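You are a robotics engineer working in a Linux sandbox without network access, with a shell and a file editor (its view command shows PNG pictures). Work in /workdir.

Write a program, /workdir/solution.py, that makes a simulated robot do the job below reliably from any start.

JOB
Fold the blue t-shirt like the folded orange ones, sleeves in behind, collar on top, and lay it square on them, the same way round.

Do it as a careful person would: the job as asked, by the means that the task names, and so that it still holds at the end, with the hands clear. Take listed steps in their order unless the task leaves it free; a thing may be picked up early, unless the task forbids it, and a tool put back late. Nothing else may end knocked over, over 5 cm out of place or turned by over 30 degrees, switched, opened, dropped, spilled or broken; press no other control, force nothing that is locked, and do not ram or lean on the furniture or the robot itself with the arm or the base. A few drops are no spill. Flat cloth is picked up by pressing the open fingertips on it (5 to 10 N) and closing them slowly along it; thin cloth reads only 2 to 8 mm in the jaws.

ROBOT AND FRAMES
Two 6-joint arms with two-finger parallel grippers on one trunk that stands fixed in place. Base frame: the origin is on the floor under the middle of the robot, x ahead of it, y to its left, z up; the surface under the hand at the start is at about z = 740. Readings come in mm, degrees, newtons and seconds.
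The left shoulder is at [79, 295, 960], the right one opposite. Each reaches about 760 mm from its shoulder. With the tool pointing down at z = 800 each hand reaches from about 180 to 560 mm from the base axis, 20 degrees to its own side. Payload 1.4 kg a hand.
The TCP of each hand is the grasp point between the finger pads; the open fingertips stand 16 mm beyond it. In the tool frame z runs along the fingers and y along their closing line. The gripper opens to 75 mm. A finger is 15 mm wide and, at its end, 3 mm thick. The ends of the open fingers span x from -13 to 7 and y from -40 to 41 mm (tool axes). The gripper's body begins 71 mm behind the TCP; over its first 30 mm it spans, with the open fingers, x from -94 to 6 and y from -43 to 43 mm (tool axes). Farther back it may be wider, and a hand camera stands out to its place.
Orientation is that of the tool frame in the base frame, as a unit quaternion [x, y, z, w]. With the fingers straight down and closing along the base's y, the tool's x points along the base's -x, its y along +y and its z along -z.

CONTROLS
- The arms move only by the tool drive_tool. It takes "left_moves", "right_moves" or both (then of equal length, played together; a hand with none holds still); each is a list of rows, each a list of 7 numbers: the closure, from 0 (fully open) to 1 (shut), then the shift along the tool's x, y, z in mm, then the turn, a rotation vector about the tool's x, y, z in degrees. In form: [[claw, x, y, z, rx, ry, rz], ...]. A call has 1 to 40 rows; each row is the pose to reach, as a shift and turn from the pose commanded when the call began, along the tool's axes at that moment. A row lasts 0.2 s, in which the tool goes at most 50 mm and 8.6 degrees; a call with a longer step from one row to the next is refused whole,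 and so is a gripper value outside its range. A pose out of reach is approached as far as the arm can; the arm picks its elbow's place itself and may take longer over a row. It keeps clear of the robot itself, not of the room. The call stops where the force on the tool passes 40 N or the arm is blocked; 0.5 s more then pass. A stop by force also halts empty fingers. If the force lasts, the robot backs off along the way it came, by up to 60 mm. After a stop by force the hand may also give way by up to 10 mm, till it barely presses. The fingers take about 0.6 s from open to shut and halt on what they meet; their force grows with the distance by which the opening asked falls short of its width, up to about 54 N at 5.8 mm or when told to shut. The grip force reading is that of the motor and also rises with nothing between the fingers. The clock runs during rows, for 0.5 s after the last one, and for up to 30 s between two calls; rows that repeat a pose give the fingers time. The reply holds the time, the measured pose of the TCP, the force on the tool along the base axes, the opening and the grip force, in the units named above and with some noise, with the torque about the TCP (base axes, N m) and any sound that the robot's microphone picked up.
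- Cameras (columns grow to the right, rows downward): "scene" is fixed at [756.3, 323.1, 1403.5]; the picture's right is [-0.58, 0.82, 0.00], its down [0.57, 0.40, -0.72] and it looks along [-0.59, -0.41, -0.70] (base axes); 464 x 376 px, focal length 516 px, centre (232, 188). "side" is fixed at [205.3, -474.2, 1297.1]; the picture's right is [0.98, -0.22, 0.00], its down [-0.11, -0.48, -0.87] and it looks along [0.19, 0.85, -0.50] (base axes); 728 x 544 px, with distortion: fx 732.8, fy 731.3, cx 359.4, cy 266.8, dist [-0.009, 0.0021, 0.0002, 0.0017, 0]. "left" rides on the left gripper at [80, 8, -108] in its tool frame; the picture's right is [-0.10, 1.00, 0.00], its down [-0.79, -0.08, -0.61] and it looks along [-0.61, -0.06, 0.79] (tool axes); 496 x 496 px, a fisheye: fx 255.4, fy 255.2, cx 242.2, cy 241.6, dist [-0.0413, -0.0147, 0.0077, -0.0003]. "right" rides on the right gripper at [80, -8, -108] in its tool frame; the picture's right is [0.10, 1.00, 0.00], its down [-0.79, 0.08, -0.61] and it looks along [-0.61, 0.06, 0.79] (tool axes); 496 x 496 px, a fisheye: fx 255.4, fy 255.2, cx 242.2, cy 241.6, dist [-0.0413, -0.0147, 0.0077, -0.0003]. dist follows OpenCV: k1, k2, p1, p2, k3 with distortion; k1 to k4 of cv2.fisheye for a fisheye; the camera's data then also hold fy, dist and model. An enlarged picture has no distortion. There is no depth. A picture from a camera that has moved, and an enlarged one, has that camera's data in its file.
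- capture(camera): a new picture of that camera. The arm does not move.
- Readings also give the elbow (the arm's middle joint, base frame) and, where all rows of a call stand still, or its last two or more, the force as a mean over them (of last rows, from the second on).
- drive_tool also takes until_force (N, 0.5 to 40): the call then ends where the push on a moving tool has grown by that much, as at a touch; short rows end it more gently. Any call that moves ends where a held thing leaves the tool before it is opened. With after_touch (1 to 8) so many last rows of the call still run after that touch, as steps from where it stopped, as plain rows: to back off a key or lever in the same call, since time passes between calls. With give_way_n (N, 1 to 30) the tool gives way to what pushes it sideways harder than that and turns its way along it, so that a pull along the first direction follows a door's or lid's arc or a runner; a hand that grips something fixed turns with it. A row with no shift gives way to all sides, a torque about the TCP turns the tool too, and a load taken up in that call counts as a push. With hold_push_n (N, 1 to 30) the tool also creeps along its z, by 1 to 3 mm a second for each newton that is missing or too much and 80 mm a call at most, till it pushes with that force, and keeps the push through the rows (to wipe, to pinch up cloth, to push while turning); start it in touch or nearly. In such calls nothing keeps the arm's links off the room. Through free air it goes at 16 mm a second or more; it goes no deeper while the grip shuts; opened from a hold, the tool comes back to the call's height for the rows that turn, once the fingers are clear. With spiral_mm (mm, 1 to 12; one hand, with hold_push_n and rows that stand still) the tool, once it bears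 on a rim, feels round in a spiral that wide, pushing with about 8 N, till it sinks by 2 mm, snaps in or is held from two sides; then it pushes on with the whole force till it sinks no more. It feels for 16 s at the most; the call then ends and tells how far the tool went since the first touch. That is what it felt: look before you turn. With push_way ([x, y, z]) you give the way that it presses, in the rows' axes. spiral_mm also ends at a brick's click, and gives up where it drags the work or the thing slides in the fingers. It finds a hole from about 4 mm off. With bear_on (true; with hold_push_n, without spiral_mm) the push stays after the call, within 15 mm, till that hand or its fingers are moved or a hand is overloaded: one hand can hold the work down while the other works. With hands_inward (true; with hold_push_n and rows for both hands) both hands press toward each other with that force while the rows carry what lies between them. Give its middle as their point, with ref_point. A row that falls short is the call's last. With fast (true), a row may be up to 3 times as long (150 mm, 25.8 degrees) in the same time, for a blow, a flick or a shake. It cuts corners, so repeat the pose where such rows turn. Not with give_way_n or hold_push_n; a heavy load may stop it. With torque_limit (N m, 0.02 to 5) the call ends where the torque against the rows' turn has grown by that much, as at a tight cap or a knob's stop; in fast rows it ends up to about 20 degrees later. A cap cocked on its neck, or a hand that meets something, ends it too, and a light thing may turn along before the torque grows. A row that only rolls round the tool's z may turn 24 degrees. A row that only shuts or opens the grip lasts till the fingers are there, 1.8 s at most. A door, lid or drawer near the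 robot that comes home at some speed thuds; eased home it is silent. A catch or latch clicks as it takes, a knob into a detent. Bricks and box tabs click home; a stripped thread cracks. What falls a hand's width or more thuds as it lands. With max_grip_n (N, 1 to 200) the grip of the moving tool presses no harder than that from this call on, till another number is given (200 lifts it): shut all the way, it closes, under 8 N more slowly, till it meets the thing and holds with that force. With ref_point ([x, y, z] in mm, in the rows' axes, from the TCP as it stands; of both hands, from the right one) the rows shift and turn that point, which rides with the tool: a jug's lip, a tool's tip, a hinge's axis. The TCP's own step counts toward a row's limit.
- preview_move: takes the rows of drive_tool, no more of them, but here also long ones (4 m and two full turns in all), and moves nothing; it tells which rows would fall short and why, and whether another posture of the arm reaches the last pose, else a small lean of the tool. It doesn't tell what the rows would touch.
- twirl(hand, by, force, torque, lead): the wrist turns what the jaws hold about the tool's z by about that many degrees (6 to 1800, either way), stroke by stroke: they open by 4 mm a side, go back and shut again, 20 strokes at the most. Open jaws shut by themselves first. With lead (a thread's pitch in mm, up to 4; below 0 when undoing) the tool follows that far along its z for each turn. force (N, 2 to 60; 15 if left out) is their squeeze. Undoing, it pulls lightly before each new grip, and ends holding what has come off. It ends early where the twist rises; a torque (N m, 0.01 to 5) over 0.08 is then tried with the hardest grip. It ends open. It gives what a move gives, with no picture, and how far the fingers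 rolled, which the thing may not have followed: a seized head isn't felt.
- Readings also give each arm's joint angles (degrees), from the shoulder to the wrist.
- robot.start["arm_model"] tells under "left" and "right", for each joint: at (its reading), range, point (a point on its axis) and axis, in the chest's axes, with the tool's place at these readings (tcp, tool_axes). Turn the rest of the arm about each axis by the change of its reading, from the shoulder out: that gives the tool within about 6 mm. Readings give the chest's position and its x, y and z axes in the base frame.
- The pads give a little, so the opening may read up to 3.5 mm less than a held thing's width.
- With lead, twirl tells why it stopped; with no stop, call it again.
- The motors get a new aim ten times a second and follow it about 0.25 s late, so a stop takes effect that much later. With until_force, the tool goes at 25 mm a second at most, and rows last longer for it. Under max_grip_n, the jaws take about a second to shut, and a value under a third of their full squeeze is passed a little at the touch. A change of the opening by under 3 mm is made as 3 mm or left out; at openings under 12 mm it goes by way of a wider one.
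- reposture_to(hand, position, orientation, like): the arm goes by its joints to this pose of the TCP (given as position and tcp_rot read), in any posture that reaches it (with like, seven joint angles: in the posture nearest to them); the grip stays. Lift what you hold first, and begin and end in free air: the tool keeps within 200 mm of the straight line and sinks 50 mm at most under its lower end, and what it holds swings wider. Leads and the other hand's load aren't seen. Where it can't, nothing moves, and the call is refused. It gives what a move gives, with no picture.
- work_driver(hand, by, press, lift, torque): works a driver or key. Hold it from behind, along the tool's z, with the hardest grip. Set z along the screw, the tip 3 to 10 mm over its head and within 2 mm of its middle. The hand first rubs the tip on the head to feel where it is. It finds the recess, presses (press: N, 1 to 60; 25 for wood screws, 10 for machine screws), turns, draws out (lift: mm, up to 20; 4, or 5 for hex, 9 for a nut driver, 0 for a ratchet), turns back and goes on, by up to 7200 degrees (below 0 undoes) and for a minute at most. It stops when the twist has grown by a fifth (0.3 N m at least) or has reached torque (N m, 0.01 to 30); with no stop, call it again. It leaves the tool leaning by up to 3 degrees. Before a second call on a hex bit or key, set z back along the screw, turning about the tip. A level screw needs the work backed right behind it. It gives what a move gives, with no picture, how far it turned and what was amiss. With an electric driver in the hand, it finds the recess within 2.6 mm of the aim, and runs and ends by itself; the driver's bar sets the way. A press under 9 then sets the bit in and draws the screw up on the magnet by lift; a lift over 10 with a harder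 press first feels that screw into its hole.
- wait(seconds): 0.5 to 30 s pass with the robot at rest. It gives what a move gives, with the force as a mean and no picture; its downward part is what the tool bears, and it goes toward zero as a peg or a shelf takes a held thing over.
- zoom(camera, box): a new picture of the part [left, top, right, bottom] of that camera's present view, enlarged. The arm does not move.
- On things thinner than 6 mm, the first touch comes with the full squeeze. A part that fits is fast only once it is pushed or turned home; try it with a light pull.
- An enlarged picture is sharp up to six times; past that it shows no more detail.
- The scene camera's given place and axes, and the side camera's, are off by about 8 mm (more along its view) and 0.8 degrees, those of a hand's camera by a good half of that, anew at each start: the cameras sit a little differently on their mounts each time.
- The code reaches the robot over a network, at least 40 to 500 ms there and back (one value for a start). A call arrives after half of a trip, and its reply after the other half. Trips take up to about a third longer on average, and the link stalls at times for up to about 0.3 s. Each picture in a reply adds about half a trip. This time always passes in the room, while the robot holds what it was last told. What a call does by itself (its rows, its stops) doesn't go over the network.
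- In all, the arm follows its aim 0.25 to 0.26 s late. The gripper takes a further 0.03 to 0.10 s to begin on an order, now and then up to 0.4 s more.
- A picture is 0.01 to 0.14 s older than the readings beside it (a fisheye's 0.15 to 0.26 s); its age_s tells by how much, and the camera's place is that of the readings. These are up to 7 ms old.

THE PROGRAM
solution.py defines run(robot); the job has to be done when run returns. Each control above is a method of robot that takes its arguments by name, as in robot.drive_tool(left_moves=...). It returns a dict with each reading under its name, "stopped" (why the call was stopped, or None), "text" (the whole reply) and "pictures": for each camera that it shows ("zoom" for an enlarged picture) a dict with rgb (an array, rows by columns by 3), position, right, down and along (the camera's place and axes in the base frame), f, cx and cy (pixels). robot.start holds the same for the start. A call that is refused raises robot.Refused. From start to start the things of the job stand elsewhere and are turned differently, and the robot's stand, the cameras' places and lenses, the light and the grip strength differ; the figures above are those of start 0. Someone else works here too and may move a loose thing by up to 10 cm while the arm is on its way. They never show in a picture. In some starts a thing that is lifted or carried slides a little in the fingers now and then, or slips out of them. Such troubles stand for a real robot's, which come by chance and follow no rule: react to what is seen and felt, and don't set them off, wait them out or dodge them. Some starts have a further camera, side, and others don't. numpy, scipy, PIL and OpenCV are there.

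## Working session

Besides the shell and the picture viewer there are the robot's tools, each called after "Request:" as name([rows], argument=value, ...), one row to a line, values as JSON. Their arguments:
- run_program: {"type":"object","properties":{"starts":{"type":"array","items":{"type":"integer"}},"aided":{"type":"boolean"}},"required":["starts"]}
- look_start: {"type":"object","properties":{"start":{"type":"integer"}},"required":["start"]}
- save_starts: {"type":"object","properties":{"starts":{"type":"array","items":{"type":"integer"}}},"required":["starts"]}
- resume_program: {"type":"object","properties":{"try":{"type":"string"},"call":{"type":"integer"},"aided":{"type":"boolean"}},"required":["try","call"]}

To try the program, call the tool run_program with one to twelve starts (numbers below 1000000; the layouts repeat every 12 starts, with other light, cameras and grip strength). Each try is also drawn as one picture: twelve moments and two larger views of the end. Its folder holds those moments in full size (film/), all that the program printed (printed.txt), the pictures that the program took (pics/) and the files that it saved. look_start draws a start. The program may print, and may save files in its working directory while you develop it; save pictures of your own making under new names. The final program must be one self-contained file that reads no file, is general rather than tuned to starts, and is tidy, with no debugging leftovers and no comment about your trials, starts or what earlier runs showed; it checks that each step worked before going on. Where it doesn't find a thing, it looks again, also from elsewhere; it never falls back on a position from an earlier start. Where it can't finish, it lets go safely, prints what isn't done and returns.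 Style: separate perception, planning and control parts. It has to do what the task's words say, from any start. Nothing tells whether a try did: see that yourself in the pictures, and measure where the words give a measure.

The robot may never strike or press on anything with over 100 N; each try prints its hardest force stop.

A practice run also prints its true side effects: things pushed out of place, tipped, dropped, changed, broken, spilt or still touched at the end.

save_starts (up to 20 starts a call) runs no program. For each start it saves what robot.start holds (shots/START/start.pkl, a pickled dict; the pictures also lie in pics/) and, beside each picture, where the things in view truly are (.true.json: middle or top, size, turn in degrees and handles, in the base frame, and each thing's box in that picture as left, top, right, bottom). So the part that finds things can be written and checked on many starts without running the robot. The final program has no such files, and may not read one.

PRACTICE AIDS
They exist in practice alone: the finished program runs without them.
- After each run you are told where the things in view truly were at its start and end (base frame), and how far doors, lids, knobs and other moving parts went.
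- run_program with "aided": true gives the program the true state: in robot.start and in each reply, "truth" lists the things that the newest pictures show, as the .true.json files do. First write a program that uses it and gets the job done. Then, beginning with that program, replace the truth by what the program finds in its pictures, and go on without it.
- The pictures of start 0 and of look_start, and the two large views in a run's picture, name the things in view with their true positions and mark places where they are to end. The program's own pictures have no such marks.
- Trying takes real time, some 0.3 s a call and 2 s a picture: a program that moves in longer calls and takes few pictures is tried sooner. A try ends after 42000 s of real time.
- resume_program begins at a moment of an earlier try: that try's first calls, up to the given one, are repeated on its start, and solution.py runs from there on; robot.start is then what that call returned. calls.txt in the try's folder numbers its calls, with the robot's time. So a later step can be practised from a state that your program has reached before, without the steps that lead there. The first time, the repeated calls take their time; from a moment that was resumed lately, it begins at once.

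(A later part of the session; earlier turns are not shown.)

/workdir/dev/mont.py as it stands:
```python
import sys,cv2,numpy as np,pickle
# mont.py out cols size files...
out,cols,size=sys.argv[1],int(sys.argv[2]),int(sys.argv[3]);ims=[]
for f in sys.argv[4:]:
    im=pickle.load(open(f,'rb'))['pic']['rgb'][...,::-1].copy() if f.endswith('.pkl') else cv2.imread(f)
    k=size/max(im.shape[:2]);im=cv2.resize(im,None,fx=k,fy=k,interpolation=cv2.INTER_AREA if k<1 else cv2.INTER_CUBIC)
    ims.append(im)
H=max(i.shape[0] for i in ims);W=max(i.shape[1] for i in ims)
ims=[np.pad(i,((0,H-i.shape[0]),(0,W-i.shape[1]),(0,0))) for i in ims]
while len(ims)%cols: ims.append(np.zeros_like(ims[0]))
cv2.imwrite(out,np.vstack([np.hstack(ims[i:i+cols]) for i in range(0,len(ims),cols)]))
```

```bash
cd /workdir; cat dev/trial.py; sed -n 285,345p src/f_steps.py
```

```text
"""dev wrapper: runs the job with logs, drawings and saved states"""
from dbg import *
import sol,glob
from sol import *
from kit import mine
def mosaic(pictures,centre,z,half=380,cell=1.5):
    g=Grid(centre-half,centre+half,cell);best=np.full(g.shape,-1e9);im=np.zeros((*g.shape,3),np.float32)
    for p in pictures:
        px=g.pixels(p,z);ok=sample(~grow(shrink(p.robot(),2),4),px)>.9
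        w=np.where(ok,-norm(g.points-p.position[:2])*(1 if p.fisheye is not None else .3),-1e8);u=w>best;im[u]=sample(p.rgb,px)[u];best[u]=w[u]
    im=np.clip(im*1.25,0,255).astype(np.uint8)[...,::-1].transpose(1,0,2)[::-1,::-1].copy()
    return im,lambda P:np.round(g.shape[0]-1-g.to_cells(np.asarray(P)[...,:2])[...,::-1]).astype(np.int32)
def slim(p): return dict(hand=p.hand,joints=p.joints,rgb=cv2.imencode(".jpg",np.clip(p.rgb,0,255).astype(np.uint8),[cv2.IMWRITE_JPEG_QUALITY,96,cv2.IMWRITE_JPEG_SAMPLING_FACTOR,cv2.IMWRITE_JPEG_SAMPLING_FACTOR_444])[1],cx=p.centre[0],cy=p.centre[1],f=p.focal[0],fy=p.focal[1],dist=p.fisheye,model='fisheye' if p.fisheye is not None else '',position=p.position,axes=p.axes)
def fat(d):
    if d['rgb'].ndim<3: d={**d,'rgb':cv2.imdecode(d['rgb'],1)}
    p=Picture(d['hand'],d,d['joints']);p.position,p.axes=d['position'],d['axes'];return p
def f0(x): return np.round(x).astype(int).tolist()
def rect(r): return f'c{f0(r.centre)} a{r.angle:.1f} L{r.length:.0f} W{r.width:.0f}'
class View:
    "the newest top view, drawn on as plans are made"
    im=None
    @classmethod
    def save(c):
        if c.im is not None: cv2.imwrite(c.name,c.im)
    @classmethod
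    def poly(c,P,col=(0,0,255),closed=True):
        if c.im is not None: cv2.polylines(c.im,[c.T(P)],closed,col,1);c.save()
    @classmethod
    def mark(c,p,t='',col=(0,255,0)):
        if c.im is not None: q=tuple(c.T(p).tolist());cv2.circle(c.im,q,3,col,-1);cv2.putText(c.im,t,(q[0]+5,q[1]-3),0,.45,col,1);c.save()
    @classmethod
    def text(c,t):
        if c.im is not None: c.line+=16;cv2.putText(c.im,t,(4,c.line),0,.5,(0,0,0),3);cv2.putText(c.im,t,(4,c.line),0,.5,(255,255,255),1);c.save()
_Survey=sol.Survey
class Survey(_Survey):
    def __init__(s,pictures,*a): super().__init__(pictures,*a);s.pictures=pictures
sol.Survey=Survey
def wrapfn(owner,name,after):
    old=getattr(owner,name)
    def new(*a,**k): t=time.time();r=old(*a,**k);after(r,*a,**k);return r
    setattr(owner,name,new)
def said(*a): log('>>',*a)
def _lie(r,s,survey,laid):
    said('lie score',round(s.spread.score),'origin',f0(s.spread.origin),'angle',round(s.spread.angle),'wings',round(s.wing(1),2),round(s.wing(-1),2),'face',survey.face_up);View.poly(s.spread.on_table(SHIRT));View.text(f'fit {s.spread.score:.0f}')
wrapfn(sol.Lie,'__init__',_lie)
def _spreading(r,s,lie,holds,start):
    if not r: return said('NO HOLD')
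    holds=sorted(holds,key=lambda h:h.cost);h,poses,lay=r;col=h.collar;said('HOLD',h.kind,round(h.cost,1),'rank',[x.cost for x in holds].index(h.cost),'up',round(float(h.upright),1),[s.collar_hand[0]],'gap',round(norm(h.spots[0]-h.spots[1])),'slack',h.slack,'lay',f0(lay.span.middle),lay.span.angle,round(lay.travel),round(lay.cost,1),col,'| first',[(x.kind,round(float(x.cost),1)) for x in holds[:5]]);View.text(f'{h.kind} {h.cost:.1f} {col or ""} {lay.travel:.0f}')
wrapfn(sol.Planner,'spreading',_spreading)
wrapfn(sol.Planner,'packet_lay',lambda r,*a:said('packet lay',f0(r.span.middle),r.span.angle,round(r.travel),round(r.cost,1),f0(r.span.yaws)))

wrapfn(_Survey,'box',lambda r,s,up:(said('box',rect(r),'ragged',round(r.outside(s.outline).max()),round(r.outside(s.outline).min())),View.poly(r.corners(),(0,255,255)),View.text(rect(r))))
wrapfn(_Survey,'frame',lambda r,s,up:said('frame',rect(r)))
wrapfn(sol.Planner,'pile_lay',lambda r,*a:said('pile lay',f0(r[0].span.middle),round(float(r[0].span.angle)),round(r[0].span.gap),round(r[1])))
def prof(S,B): return [round(np.ptp(S.shape.stretch(B.point(a*B.length,0),left_of(B.along)))) for a in(-.42,-.2,0,.2,.38)]
def _flaw(name):
    def f(r,S,B,*a): said(name,round(float(r),2),'w',prof(S,B),'bounds',f0(S.bounds(B)),'out',round(B.outside(S.outline).max()),'fill',round(S.area/np.ptp(S.bounds(B),axis=0).prod(),2),'print',f0(B.local(S.print_centre)),'crease',round(S.crease_area(B.point(B.length/2,0))));View.text(f'{name} {r:.2f}')
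    wrapfn(sol,name,f)
for n in('strip_flaw','packet_flaw','stack_flaw'): _flaw(n)
class Trial(Job):
    def __init__(s,robot):
        super().__init__(robot);s.robot=robot;s.k=0;s.step='start'
    def survey(s,poses,colour,heights):
        S=super().survey(poses,colour,heights);s.k+=1;b=blue(s.robot.truth);tag=f'{s.k:02d}_{s.step}_{colour.__name__}'
        pickle.dump(dict(pictures=[slim(p) for p in S.pictures],table=s.calibration.table,heights=heights,truth=s.robot.truth,pile=s.space.pile,laid=s.laid,yaw=bearing(mine(s.calibration,[1,0,0])),call=s.robot.n),open(f'look_{tag}.pkl','wb'))
        small=heights!=FLAT and s.step!='halve'
        View.im,View.T=mosaic(S.pictures,S.centre if S.found else np.array([450,0.]),TABLE_Z+heights[-1],*((200,.8) if small else (375,1.5)));View.name=f'top_{tag}.png';View.line=0;View.text(f's{start_no()} {tag}')
        if S.found: View.poly(S.outline,(255,255,255))
        if colour is Picture.blue:
            if s.space.pile: View.poly(s.space.pile.corners(),(0,128,255))
            if b and 'own_corners' in b:
                for p,n in zip(b['own_corners']+[b['neck']],['H0','H1','S0','S1','N']): View.mark(mine(s.calibration,p),n,(0,255,255))
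        said('LOOK',tag,'area',int(S.area),'print',int(S.print_area),'cut',S.cut_off,'centre',f0(S.centre) if S.found else None,{k:v for k,v in (b or {}).items() if k in('lies_open','top_z')+(() if heights==FLAT else('corners',))})
        if heights not in(FLAT,FOLDED): said('truth',[(t['name'][:8],f0(mine(s.calibration,t['centre'])),t.get('yaw'),t.get('tilt')) for t in s.robot.seen if 'shirt' in t['name']])
        return S
    def pinch(s,poses,*a):
        for h,p in poses.items(): View.mark(p,h[0].upper())
        try: super().pinch(poses,*a)
        finally: said('pinch',*[(h[0],f0(p[[0,1,3,4]]),'err',f0((s.arms.pose(h)-p)[:3]),s.arms.opening(h)) for h,p in poses.items()])
    def pull_taut(s,span,height): r=super().pull_taut(span,height);said('taut',round(span.gap),'->',round(r));return r
    def tow(s,t):
        said('tow',t.hand,[(f0(p),round(h),round(float(w))) for p,h,w in t.stops]);View.poly(np.array([p for p,_,_ in t.stops]),(0,255,0),False);super().tow(t)
    def shove(s,t):
        said('shove',t.pusher,'from',rect(s.space.pile),'to',rect(t.end),'goal',rect(t.goal),f0(t.poses[0]),f0(t.poses[-1]));View.poly(t.poses,(0,255,0),False);super().shove(t)
    def look_at_pile(s,*a): super().look_at_pile(*a);said('pile',rect(s.space.pile),'slip',f0(s.slip))
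    def set_down(s): said('SET DOWN',traceback.format_exc(limit=-2));super().set_down()
    def store(s,name):
        d={k:v for k,v in s.__dict__.items() if k not in('arms','robot','planner','space','store')};d.update(aims=s.arms.aims,row=s.arms.row,pile=s.space.pile,next=name)
        pickle.dump(d,open(f'state_{s.robot.n:03d}_{name}.pkl','wb'))
def stepper(name):
    def step(s,*a):
        if not a or name=='spread': s.store(name)
        s.step=name;said('STEP',name,'call',s.robot.n,'t',s.arms.reply['time_s']);return getattr(Job,name)(s,*a)
    step.__name__=name;setattr(Trial,name,step)
for n in ('fetch','spread','tuck','halve','stack','inspect','restore'): stepper(n)
class Timeout(BaseException): pass
def trial(robot,state=None,limit=7200,cls=None):
    robot=Spy(robot)
    if state: robot.start={**robot.start,'pictures':pickle.load(open('/workdir/shots/0/start.pkl','rb'))['pictures']}
    job=(cls or Trial)(robot);sol.print=lambda *a:said('PRINT',*a);t0=time.time();store=job.store
    def timed(name):
        store(name)
        if time.time()-t0>limit*(1 if len(glob.glob(os.getcwd().split('_start')[0]+'_start*/done.txt'))<10 else .7) and name in('spread','fetch'): raise Timeout
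    job.store=timed
    try:
        if state:
            d=pickle.load(open(f'/workdir/runs/{state}.pkl','rb'));job.calibration=job.arms.calibration=job.space.calibration=d.pop('calibration')
            job.arms.aims,job.arms.row,job.space.pile,first=(d.pop(k) for k in('aims','row','pile','next'));job.__dict__.update(d);job.laid=job.laid if hasattr(job.laid,'ends') else None;job.pile_home=job.pile_home or job.space.pile;job.planner=Planner(job.space,job.pile_home);robot.n=int(state.split('state_')[1][:3])
            job.go_on(getattr(job,first))
        else: job.do()
        said('DONE',job.undone,job.pile_astray)
    except Timeout: said('TIMEOUT')
    except Exception: said('FAILED',traceback.format_exc())
    open('done.txt','w');said('END',robot.truth);print(open('log.txt').read().count('STEP'),'steps',[l for l in open('log.txt') if l.startswith('>> ') and l[3:7] in('DONE','TIME','FAIL')])
_rows=sol.Route.rows
def rows(s):
    try: return _rows(s)
    except Unreachable:
        least,P=s._bend();m=s.space.margins(P);m[~np.array(s.slack).any((1,2))]=9;k,j=np.unravel_index(m.argmin(),m.shape)
        t=f"NO ROOM point {k}/{len(P)} {[h+n for h in 'LR' for n in ('1','2','3','4','5','6','body','below')][j] if j<16 else 'arms'} {least:.1f} {f0(P[k])} from {f0(P[0])} to {f0(P[-1])}"
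        (said if 'runs' in os.getcwd() else print)(t);raise
sol.Route.rows=rows
_add_lay=sol.add_lay
def add_lay(route,span,travel,hang,rest,*a,**k):
    if span.toes is not None: said('lay start',[f0(p) for p in span.moved(travel).poses(route.space,hang).values()],'held',f0(span.tilts),'toes',f0(span.toes),'skews',f0(span.skews),'end',[f0(p) for p in span.poses(route.space,rest).values()])
    _add_lay(route,span,travel,hang,rest,*a,**k)
sol.add_lay=add_lay

    def handicap(self, hold):
        """The cost of a hold that leaves the collar on the other side."""
        return (hold.upper_hand != self.collar_hand) * abs(hold.upright) * TURNABOUT_COST * (3 if hold.kind == "fold" else 1)

    @staticmethod
    def _spans(gap, turns, step):
        angle, x, y = (a.ravel() for a in np.meshgrid(turns, np.arange(80.0, 720, step), np.arange(-640.0, 641, step)))
        return Span(np.c_[x, y], angle, gap)

    def _lay_costs(self, spans, trail, hang, yaws, give=55.0, stroke=STROKE):
        """For each span, the cost and the travel of laying there; `yaws` gives a hand's choice of yaws at a place, and
        the travel may fall short by about `give`."""
        def cost(height, ahead):
            return sum(self.reach(hand, height).cost(place, *yaws(hand, place))
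                       for hand in HANDS for place in [spans.place(hand, trail * ahead)])

        travels = hang + np.array([25.0, 0, -25, -55, -90, -130])
        starts = np.array([cost(50 * round(hang / 50 + 0.4), travel) + ((hang + 25 - travel) / give) ** 2
                           + (np.maximum(10 - SHELF.outside(spans.moved(trail * travel).middle), 0) / 60) ** 2 for travel in travels])
        cloth = Rectangle(spans.moved(trail * 0.37 * hang).middle, spans.angle, 0.84 * hang, spans.gap + 30)
        costs = cost(12, 0) + cost(12, -20 - stroke) + starts.min(0) + overhang(self.table, cloth.corners()).sum(0)
        if self.space.pile:
            costs += crowding(swept(spans, trail, hang), self.space.pile)
        return costs, trail * travels[starts.argmin(0)]

    def _pinch_costs(self, spans, *closings):
        return sum(self.reach(hand, 0).cost(place, *(closing + turn for closing in closings for turn in (90, -90)))
                   + 4 * overhang(self.table, place, 25) for hand in HANDS for place in [spans.place(hand)])

    def _sequels(self, hold, spans, trail):
        """Where the hands may pinch next after a lay at these spans, with the play that they have there and a cost."""
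        if hold.kind == "hem":
            across = spans.angle + 90 * SIDE[self.collar_hand]
            return [(Span(spans.place(hand, 5 - gap / 2), across, gap), 30, (410 - gap) / 35) for hand in HANDS for gap in (410, 385, 360)]
        if hold.kind == "seam" and self.handicap(hold):
            hem = spans.moved(wider=10).place(OTHER[hold.upper_hand], 140 * trail)
            return [(Span(hem, spans.angle + turn, 290), 60, 0.0) for turn in (90, -90)]
        if hold.lengthwise:
            beyond = hold.hang - SLEEVE_TIP[0] + TOP_FOLD - (15 if hold.collar else 0)
            return [(spans.moved(trail * beyond, 425 - spans.gap), 0, 0.0)]
        return [(spans.moved(trail * 300, 320 - spans.gap), 60, 0.0)]

    def lay(self, hold, gap, trail):
        """Where to lay the held shirt so that the hold which is likely to follow is in reach."""
        spans = self._spans(gap, np.arange(-60.0, 61, 5), 20)
        costs, travels = self._lay_costs(spans, trail, hold.hang, lambda hand, place: (
            (spans.angle + 90, spans.angle - 90) if hold.lengthwise else [outward(hand, place)]),
            {"fold": 20.0, "hem": 25.0}.get(hold.kind, 55.0), hold.stroke)
        sequels = self._sequels(hold, spans, trail)
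        reaches = np.array([extra + self._pinch_costs(after, *(after.angle + np.c_[-play:play + 1:30])) for after, play, extra in sequels])
        costs += (0.3 if hold.kind == "outline" else 1.0) * reaches.min(0)

        def closeness(i):
            """What it costs besides that the arms come close to each other in the next pinch."""
            if hold.collar:
                middle = spans.pick(i).moved(trail * (HEM_FOLD - GRIP)).middle
                return min(self.halving_cost(middle, spans.angle[i] + 90 * SIDE[hold.collar]), TOWING_COST)
            if len(sequels) == 1:
                return 0.0
            return min(cheapest(reaches[:, i] - reaches[:, i].min(), lambda k: self._pinch_cost(sequels[k][0].pick(i), sequels[k][1]) / 3, 3)[1], 4.0)
```

```bash
cd /workdir; ls runs/042_start124 | head -200 | grep -E "top_|png" | tr '\n' ' '; python3 dev/mont.py /tmp/m.png 5 400 $(ls runs/042_start124/top_*blue.png | head -22 | tail -20)
```

```text
film.png top_01_start_orange.png top_02_spread_blue.png top_03_spread_blue.png top_04_spread_blue.png top_05_spread_blue.png top_06_spread_blue.png top_07_spread_blue.png top_08_spread_blue.png top_09_spread_blue.png top_10_spread_blue.png top_11_spread_blue.png top_12_spread_blue.png top_13_spread_blue.png top_14_spread_blue.png top_15_tuck_blue.png top_16_spread_blue.png top_17_tuck_blue.png top_18_spread_blue.png top_19_spread_blue.png top_20_spread_blue.png top_21_tuck_blue.png top_22_halve_blue.png top_23_stack_blue.png top_24_spread_blue.png top_25_spread_blue.png top_26_spread_blue.png top_27_spread_blue.png top_28_spread_blue.png top_29_spread_blue.png top_30_spread_blue.png top_31_spread_blue.png top_32_spread_blue.png top_33_spread_blue.png top_34_spread_blue.png top_35_spread_blue.png top_36_tuck_blue.png top_37_halve_blue.png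 top_38_stack_blue.png top_39_spread_blue.png top_40_spread_blue.png top_41_spread_blue.png top_42_spread_blue.png top_43_spread_blue.png top_44_spread_blue.png top_45_spread_blue.png top_46_spread_blue.png 
```

View /tmp/m.png

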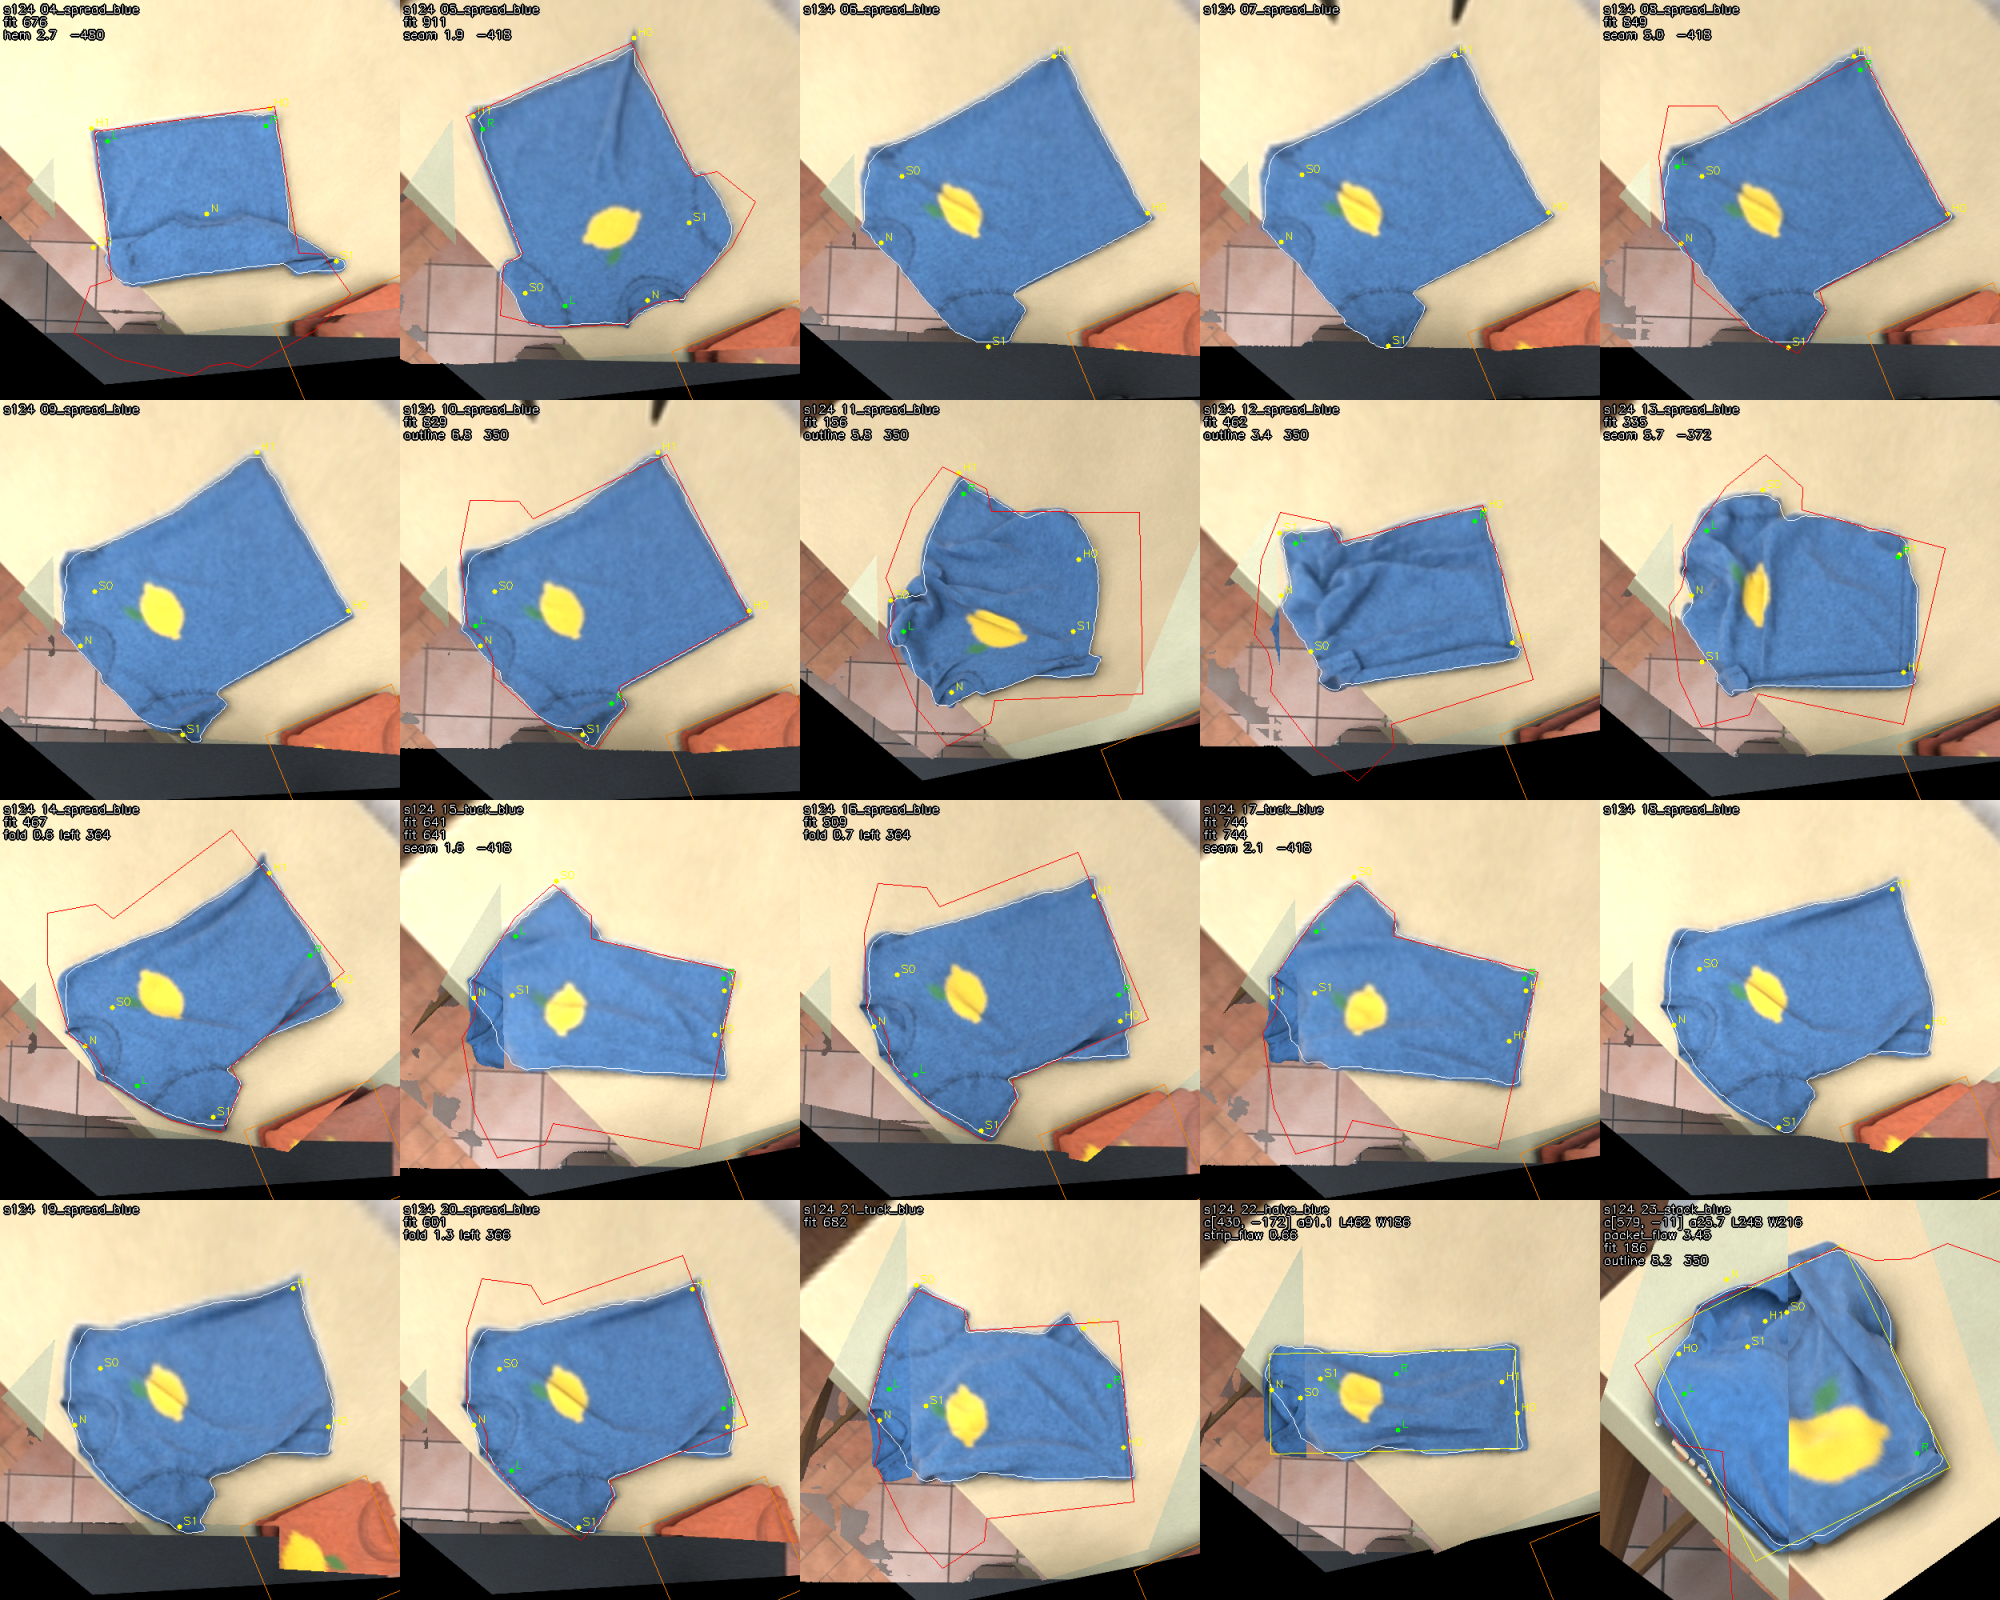

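```bash
cd /workdir; python3 dev/mont.py /tmp/m.png 5 400 runs/042_start124/top_3[45678]*blue.png runs/042_start136/top_3[789]*blue.png runs/042_start136/top_4[01]*blue.png runs/042_start136/top_{42,44,45,47,48,50,51,53,55,57}*.png; grep -E ">> (shove|pile |PRINT|truth)" runs/042_start136/log.txt | tail -42 | cut -c1-330
```

```text
>> pile c[112, -586] a-67.3 L255 W223 slip [0, 0]
>> PRINT spread: a pinch came up empty
>> PRINT spread: stopped in row 2 (right hand): the held thing left the tool; the commanded pose is now the measured one
>> PRINT spread: left hand would fall short: row 2 (row 2: the arm would meet the other arm; short by 13.0 mm and 1.0 degrees; another posture of the arm reaches the last pose)
>> PRINT letting go: left hand would fall short: row 3, 4, 5 (row 3: the arm would meet the other arm; short by 13.0 mm and 2.0 degrees; no clear posture reaches the last pose from here; it does with the tool turned by [-25.0, 3.0, 17.0] degrees about the base axes)
>> PRINT letting go: left hand would fall short: row 3, 4, 5 (row 3: the arm would meet the other arm; short by 13.0 mm and 2.0 degrees; no clear posture reaches the last pose from here; it does with the tool turned by [-25.0, 3.0, 17.0] degrees about the base axes)
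>> PRINT letting go: left hand would fall short: row 3, 4, 5 (row 3: the arm would meet the other arm; short by 13.0 mm and 2.0 degrees; no clear posture reaches the last pose from here; it does with the tool turned by [-25.0, 3.0, 17.0] degrees about the base axes)
>> PRINT letting go: left hand would fall short: row 3, 4, 5 (row 3: the arm would meet the other arm; short by 13.0 mm and 2.0 degrees; no clear posture reaches the last pose from here; it does with the tool turned by [-25.0, 3.0, 17.0] degrees about the base axes)
>> PRINT flaws [0.1 0.8 0.3 0.1 0.1] -22.0 -6.0
>> truth [('blue t-s', [571, -34, 754], None, None), ('folded o', [132, -580, 771], -158.0, 0), ('folded o', [138, -574, 750], -161.0, 0)]
>> pile c[114, -587] a-67.2 L256 W223 slip [0, 0]
>> shove Pusher(hand='right', width=75.0, tilt=-14, lean=0, cost=0.0) from c[114, -587] a-67.2 L256 W223 to c[401, -306] a11.9 L256 W223 goal c[401, -306] a11.9 L256 W223 [2, -626, 740, -157, -14, 0] [424, -411, 740, -76, -14, 0]
>> truth [('blue t-s', [571, -34, 754], None, None), ('folded o', [314, -355, 771], -50.0, 0), ('folded o', [315, -360, 750], -54.0, 0)]
>> truth [('blue t-s', [571, -34, 754], None, None), ('folded o', [314, -355, 771], -50.0, 0), ('folded o', [315, -360, 750], -54.0, 0)]
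>> pile c[295, -365] a38.9 L249 W221 slip [6, -4]
>> shove Pusher(hand='right', width=75.0, tilt=-14, lean=0, cost=0.0) from c[295, -365] a38.9 L249 W221 to c[380, -280] a38.9 L249 W221 goal c[380, -280] a38.9 L249 W221 [215, -475, 740, -141, -14, 0] [309, -382, 740, -141, -14, 0]
>> PRINT stack: stopped in row 10 (right hand): the force on the tool passed its limit at 46 N (the readings are from after the stop); the commanded pose is now the measured one
>> truth [('blue t-s', [571, -34, 754], None, None), ('folded o', [314, -355, 771], -50.0, 0), ('folded o', [315, -360, 750], -54.0, 0)]
>> truth [('blue t-s', [571, -34, 754], None, None), ('folded o', [314, -355, 771], -50.0, 0), ('folded o', [315, -360, 750], -54.0, 0)]
>> pile c[295, -364] a38.3 L249 W222 slip [6, -8]
>> shove Pusher(hand='right', width=75.0, tilt=-14, lean=0, cost=0.0) from c[295, -364] a38.3 L249 W222 to c[381, -280] a38.3 L249 W222 goal c[381, -280] a38.3 L249 W222 [214, -473, 740, -142, -14, 0] [308, -381, 740, -142, -14, 0]
>> PRINT stack: stopped in row 11 (right hand): the force on the tool passed its limit at 70 N (the readings are from after the stop); the commanded pose is now the measured one
>> truth [('blue t-s', [571, -34, 754], None, None), ('folded o', [315, -355, 771], -50.0, 0), ('folded o', [316, -360, 750], -54.0, 0)]
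>> truth [('blue t-s', [571, -34, 754], None, None), ('folded o', [315, -355, 771], -50.0, 0), ('folded o', [316, -360, 750], -54.0, 0)]
>> pile c[297, -363] a39.2 L250 W221 slip [6, -5]
>> shove Dragger(hand='right', tilt=15, ahead=50, cost=4.0) from c[297, -363] a39.2 L250 W221 to c[357, -307] a35.5 L250 W221 goal c[421, -254] a31.7 L250 W221 [328, -322, 781, -5, 15, 0] [410, -252, 781, 8, 15, 0]
>> truth [('blue t-s', [571, -34, 754], None, None), ('folded o', [336, -340, 771], -49.0, 0), ('folded o', [332, -348, 750], -53.0, 0)]
>> pile c[315, -351] a39.4 L257 W221 slip [12, -6]
>> shove Pusher(hand='right', width=75.0, tilt=-14, lean=0, cost=0.0) from c[315, -351] a39.4 L257 W221 to c[420, -265] a39.4 L257 W221 goal c[420, -265] a39.4 L257 W221 [225, -454, 740, -141, -14, 0] [338, -361, 740, -141, -14, 0]
>> PRINT stack: stopped in row 9 (right hand): the force on the tool passed its limit at 54 N (the readings are from after the stop); the commanded pose is now the measured one
>> truth [('blue t-s', [571, -34, 754], None, None), ('folded o', [336, -340, 771], -49.0, 0), ('folded o', [332, -348, 750], -53.0, 0)]
>> pile c[314, -351] a39.3 L254 W220 slip [13, -7]
>> shove Pusher(hand='right', width=75.0, tilt=-14, lean=0, cost=0.0) from c[314, -351] a39.3 L254 W220 to c[419, -266] a39.3 L254 W220 goal c[419, -266] a39.3 L254 W220 [225, -453, 740, -141, -14, 0] [338, -360, 740, -141, -14, 0]
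>> PRINT stack: stopped in row 9 (right hand): the force on the tool passed its limit at 49 N (the readings are from after the stop); the commanded pose is now the measured one
>> truth [('blue t-s', [571, -34, 754], None, None), ('folded o', [336, -340, 771], -49.0, 0), ('folded o', [332, -348, 750], -53.0, 0)]
>> pile c[316, -352] a39.6 L255 W221 slip [11, -5]
>> shove Pusher(hand='right', width=75.0, tilt=-14, lean=0, cost=0.0) from c[316, -352] a39.6 L255 W221 to c[420, -266] a39.6 L255 W221 goal c[420, -266] a39.6 L255 W221 [226, -454, 740, -140, -14, 0] [340, -361, 740, -140, -14, 0]
>> PRINT stack: stopped in row 7 (right hand): the force on the tool passed its limit at 49 N (the readings are from after the stop); the commanded pose is now the measured one
>> shove Pusher(hand='right', width=75.0, tilt=-14, lean=0, cost=0.0) from c[420, -266] a39.6 L255 W221 to c[276, -760] a-36.1 L255 W221 goal c[276, -760] a-36.1 L255 W221 [390, -137, 740, 130, -14, 0] [385, -710, 740, 52, -14, 0]
>> truth [('blue t-s', [571, -34, 754], None, None), ('folded o', [321, -351, 771], -68.0, 0), ('folded o', [330, -352, 750], -56.0, 0)]
>> truth [('blue t-s', [571, -34, 754], None, None), ('folded o', [321, -351, 771], -68.0, 0), ('folded o', [330, -352, 750], -56.0, 0)]
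>> pile c[300, -351] a23.1 L244 W236 slip [2, -13]
```

View /tmp/m.png

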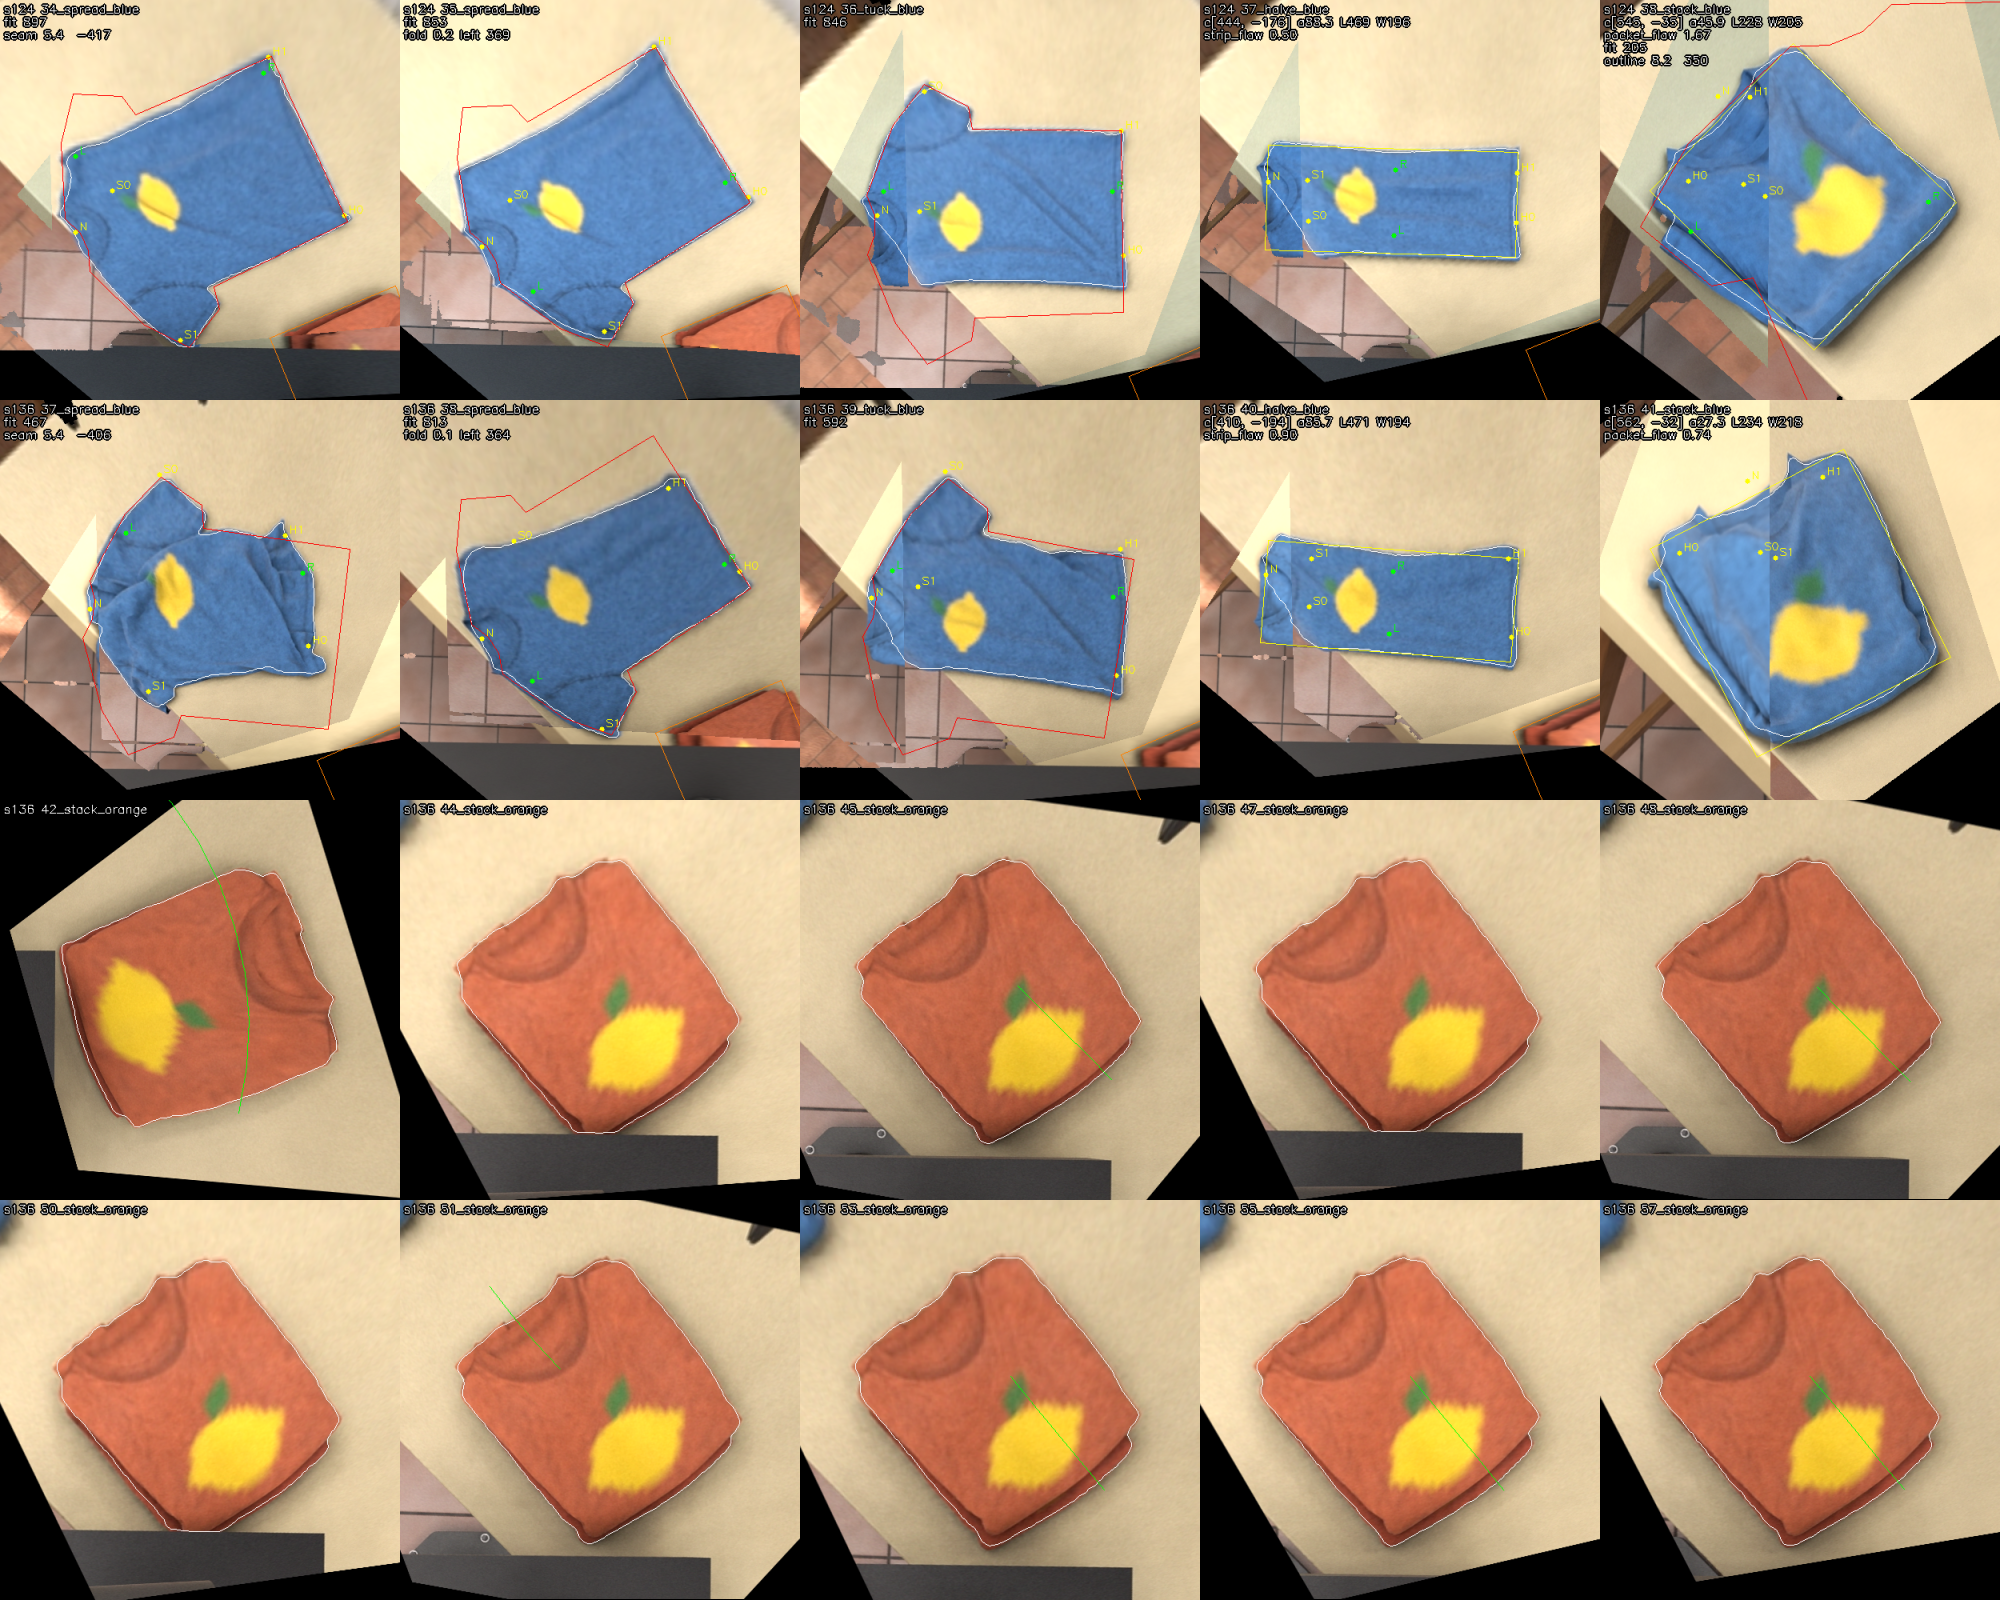

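```bash
cd /workdir; cat src/f_pile.py
```

```text
# ======================================================================================
# Planning: pushing the pile to where both hands reach over it, and back
# ======================================================================================

FINGER_FACE = 7.0  # from the fingertips' middle to their flat side
SHOVE_LAG, DRAG_LAG = 12.0, 25.0  # how far the pile trails the hand's aim
FRICTION_RADII = np.array([75.0, 115.0])  # between which the pile's friction on the table acts
BLIND_STROKE = 120.0  # how far a hand that does not steer may move the pile before the next look
SHELF = Rectangle((SHELF_LOW + SHELF_HIGH)[:2] / 2, 0.0, *(SHELF_HIGH - SHELF_LOW)[:2])


def cheapest(costs, extra, limit=200):
    """The index at which the costs, with an `extra` cost that is dear to reckon, are least, and that total."""
    best = (int(np.argmin(costs)), np.inf)
    for index in np.argsort(costs)[:limit]:
        if costs[index] >= best[1]:
            break
        best = min(best, (index, costs[index] + extra(index)), key=lambda found: found[1])
    return best


def overhang(table, points, margin=10.0):
    return (np.maximum(table.outside(points) + margin, 0) / 50) ** 2


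def crowding(boxes, other, margin=25.0):
    corners = other.corners().reshape(4, *[1] * np.ndim(boxes.angle), 2)
    gap = np.minimum(other.outside(boxes.corners()).min(0), boxes.outside(corners).min(0))
    return (np.maximum(margin - np.minimum(gap, other.outside(boxes.centre)), 0) / 16) ** 2


def misplacement(boxes, home):
    """One where the boxes are as far from home as they may be left."""
    return np.hypot(norm(boxes.centre - home.centre) / 28, wrap(boxes.angle - home.angle) / 17)


def leading_with(box, turn):
    """The box as it is moved: its length runs toward the edge that lies `turn` (quarter turns, in degrees) from its top."""
    sides = (box.width, box.length) if turn % 180 else (box.length, box.width)
    return Rectangle(box.centre, box.angle + turn, *sides)


def shoved(box, drift, bend, run):
    """Where a box gets to on an arc that sets off `drift` beside its length and curves by `bend` radians a mm."""
    turn = np.degrees(bend * run)
    chord = run * np.sinc(turn / 360)
    return replace(box, centre=box.centre + chord[..., None] * heading(box.angle + drift + turn / 2), angle=box.angle + turn)


@dataclass(frozen=True)
class Pusher:
    """A way to push the pile by its side: with both fingers, which steer, or with a leaning tip, which reaches farther."""
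    hand: str
    width: float
    tilt: float
    lean: float
    cost: float

    lag, run_up = SHOVE_LAG, RUN_UP

    @property
    def steers(self):
        return not self.lean

    def seat(self, box):
        """How far ahead of the moving box's middle the fingertips are."""
        return -box.length / 2 - FINGER_FACE

    def poses(self, places, ways):
        yaws = natural_yaw(self.hand, places, ways + 180)
        off = outward(self.hand, places) - yaws
        if self.lean:
            yaws = yaws + np.sign(off) * np.clip(abs(off) - 105, 0, 35)
        return np.stack(np.broadcast_arrays(*np.moveaxis(at_height(places, 0.0), -1, 0), yaws, self.tilt,
                                            self.lean * np.sign(off)), -1)


@dataclass(frozen=True)
class Dragger:
    """A way to drag the bare pile by pressing lightly on its top. It reaches farthest, but does not steer."""
    hand: str
    tilt: float
    ahead: float
    cost: float

    width, lag, run_up, steers = OPENING, DRAG_LAG, 0.0, False

    def seat(self, box):
        return self.ahead

    def poses(self, places, ways):
        return sloping(self.hand, at_height(places, PILE_HEIGHT), outward(self.hand, places) + 0 * ways, self.tilt, 0)


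PUSHERS = [Pusher(hand, *kind) for hand in HANDS for kind in
           ((OPENING, -14, 0, 0.0), (OPENING, -8, 0, 0.4), (0, -12, 10, 1.0), (0, -12, 22, 1.5), (0, -12, 33, 3.0))]
DRAGGERS = [Dragger(hand, tilt, ahead, cost - ahead / 100) for hand in HANDS
            for tilt, cost in ((15, 4.5), (45, 4.5), (55, 6.5)) for ahead in (-50, 0, 50)]


@functools.lru_cache(None)
def pushing_reach(calibration, pusher):
    return Reach(Space(calibration), pusher.hand, lambda places, ways: [pusher.poses(places, ways)])


@dataclass
class Shove:
    """A push that moves the pile toward its edge at `turn`, acting `offset` left of its middle."""
    pile: Rectangle
    turn: float
    pusher: Pusher
    offset: float
    drift: float
    bend: float
    run: float

    def _after(self, run):
        return shoved(leading_with(self.pile, self.turn), self.drift, self.bend, run)

    @property
    def stroke(self):
        return self.run if self.pusher.steers else self.run / np.ceil(self.run / BLIND_STROKE)

    @property
    def goal(self):
        return leading_with(self._after(self.run), -self.turn)

    @property
    def end(self):
        return leading_with(self._after(self.stroke), -self.turn)

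    @property
    def poses(self):
        boxes = self._after(np.linspace(0, self.stroke + self.pusher.lag, int(self.stroke / 40) + 2))
        return self.pusher.poses(boxes.point(self.pusher.seat(boxes), self.offset), boxes.angle)


class PileMover:
    """Finds a short series of pushes that leaves the pile well placed."""

    DRIFT, BEND, RUN = np.meshgrid(np.arange(-18.0, 19, 6), np.linspace(-1 / 180, 1 / 180, 15), np.arange(0.0, 620, 15))

    def __init__(self, calibration, pushers, depth):
        self.calibration, self.pushers, self.depth = calibration, pushers, depth

    def _efforts(self, pile, turn, garment):
        """Where each arc takes the pile and what it costs, and a function that gives the shove along one of them."""
        boxes = shoved(leading_with(pile, turn), self.DRIFT, self.BEND, self.RUN)
        first, acts = boxes.pick(np.s_[:, :, :1]), -np.multiply.outer(FRICTION_RADII ** 2, self.BEND[..., :1])
        ways, costs = [], []
        for pusher in self.pushers:
            reach, seat = pushing_reach(self.calibration, pusher), pusher.seat(boxes)
            for shift in (-22, 0, 22) if pusher.steers else (0,):
                offset = acts.mean(0) + shift + seat * np.sin(np.radians(self.DRIFT[..., :1]))
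                landing = first.point(seat - pusher.run_up, offset[..., None])
                room = reach.cost(landing, first.angle) + (100 * (garment.outside(landing) < 45) if garment else 0)
                room += 100 * (abs(offset) > boxes.width / 2 - 25 - pusher.width / 2) + 100 * (self.calibration.table.outside(landing) > -8)
                if room.min() < 1.5:
                    room = np.maximum.accumulate(np.maximum(reach.cost(boxes.point(seat, offset[..., None]), boxes.angle), room), -1)
                steering = (((acts - acts.mean(0) - shift) / 30) ** 4).max(0) if pusher.steers else 0.3 * self.RUN / BLIND_STROKE
                ways.append((pusher, offset))
                costs.append(np.where(room < 1.5, room + pusher.cost + steering, np.inf) + self.RUN / 300)
        costs = np.array(costs)
        trouble = (20 * overhang(self.calibration.table, boxes.corners(), 0).sum(0) + crowding(boxes, SHELF, 12)
                   + (crowding(boxes, garment) if garment else 0))
        efforts = (costs.min(0) + np.maximum.accumulate(trouble, -1) - trouble[..., :1] + np.where(self.RUN, 0.7, np.inf)
                   + (self.DRIFT / 20) ** 2 + (self.BEND * 200) ** 2)

        def shove(index):
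            arc = np.unravel_index(index, self.RUN.shape)
            pusher, offset = ways[costs[(slice(None), *arc)].argmin()]
            return Shove(pile, turn, pusher, offset[arc[:2]][0], self.DRIFT[arc], self.BEND[arc], self.RUN[arc])

        ends = leading_with(boxes, -turn)
        return replace(ends, centre=ends.centre.reshape(-1, 2), angle=ends.angle.ravel()), efforts.ravel(), shove

    def plan(self, pile, goal_cost, garment=None, extra=lambda end: 0.0):
        """The least cost of pushes and of where they leave the pile, with an `extra` cost of that place; and the pushes."""
        series = [(goal_cost(pile).item(), 0.0, pile, [])]
        front = series[:]
        for _ in range(self.depth):
            front = sorted((longer for old in front for longer in self._extended(*old[1:], goal_cost, garment, 200 // len(front))),
                           key=lambda found: found[0])
            series, front = series + front, front[:1] + front[1::len(front) // 24 + 1]
        index, cost = cheapest(np.array([found[0] for found in series]), lambda i: extra(series[i][2]), 100)
        return cost, series[index][3]

    def _extended(self, spent, pile, shoves, goal_cost, garment, count):
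        """The best ways to go on with one more push on each side, no two of which end alike."""
        for turn in (90, -90, 0, 180):
            ends, efforts, shove = self._efforts(pile, turn, garment)
            arcs = np.nonzero(efforts < 12)[0]
            totals = spent + efforts[arcs] + goal_cost(ends.pick(arcs))
            order = np.argsort(totals)
            cells = np.round(np.c_[ends.centre[arcs] / 25, ends.angle[arcs] / 8])[order]
            for k in order[np.sort(np.unique(cells, axis=0, return_index=True)[1])[:count]]:
                yield totals[k], spent + efforts[arcs[k]], ends.pick(arcs[k]), shoves + [shove(arcs[k])]

    def homing(self, pile, home, garment=None):
        return self.plan(pile, lambda piles: 2.5 * misplacement(piles, home) ** 2, garment)
```

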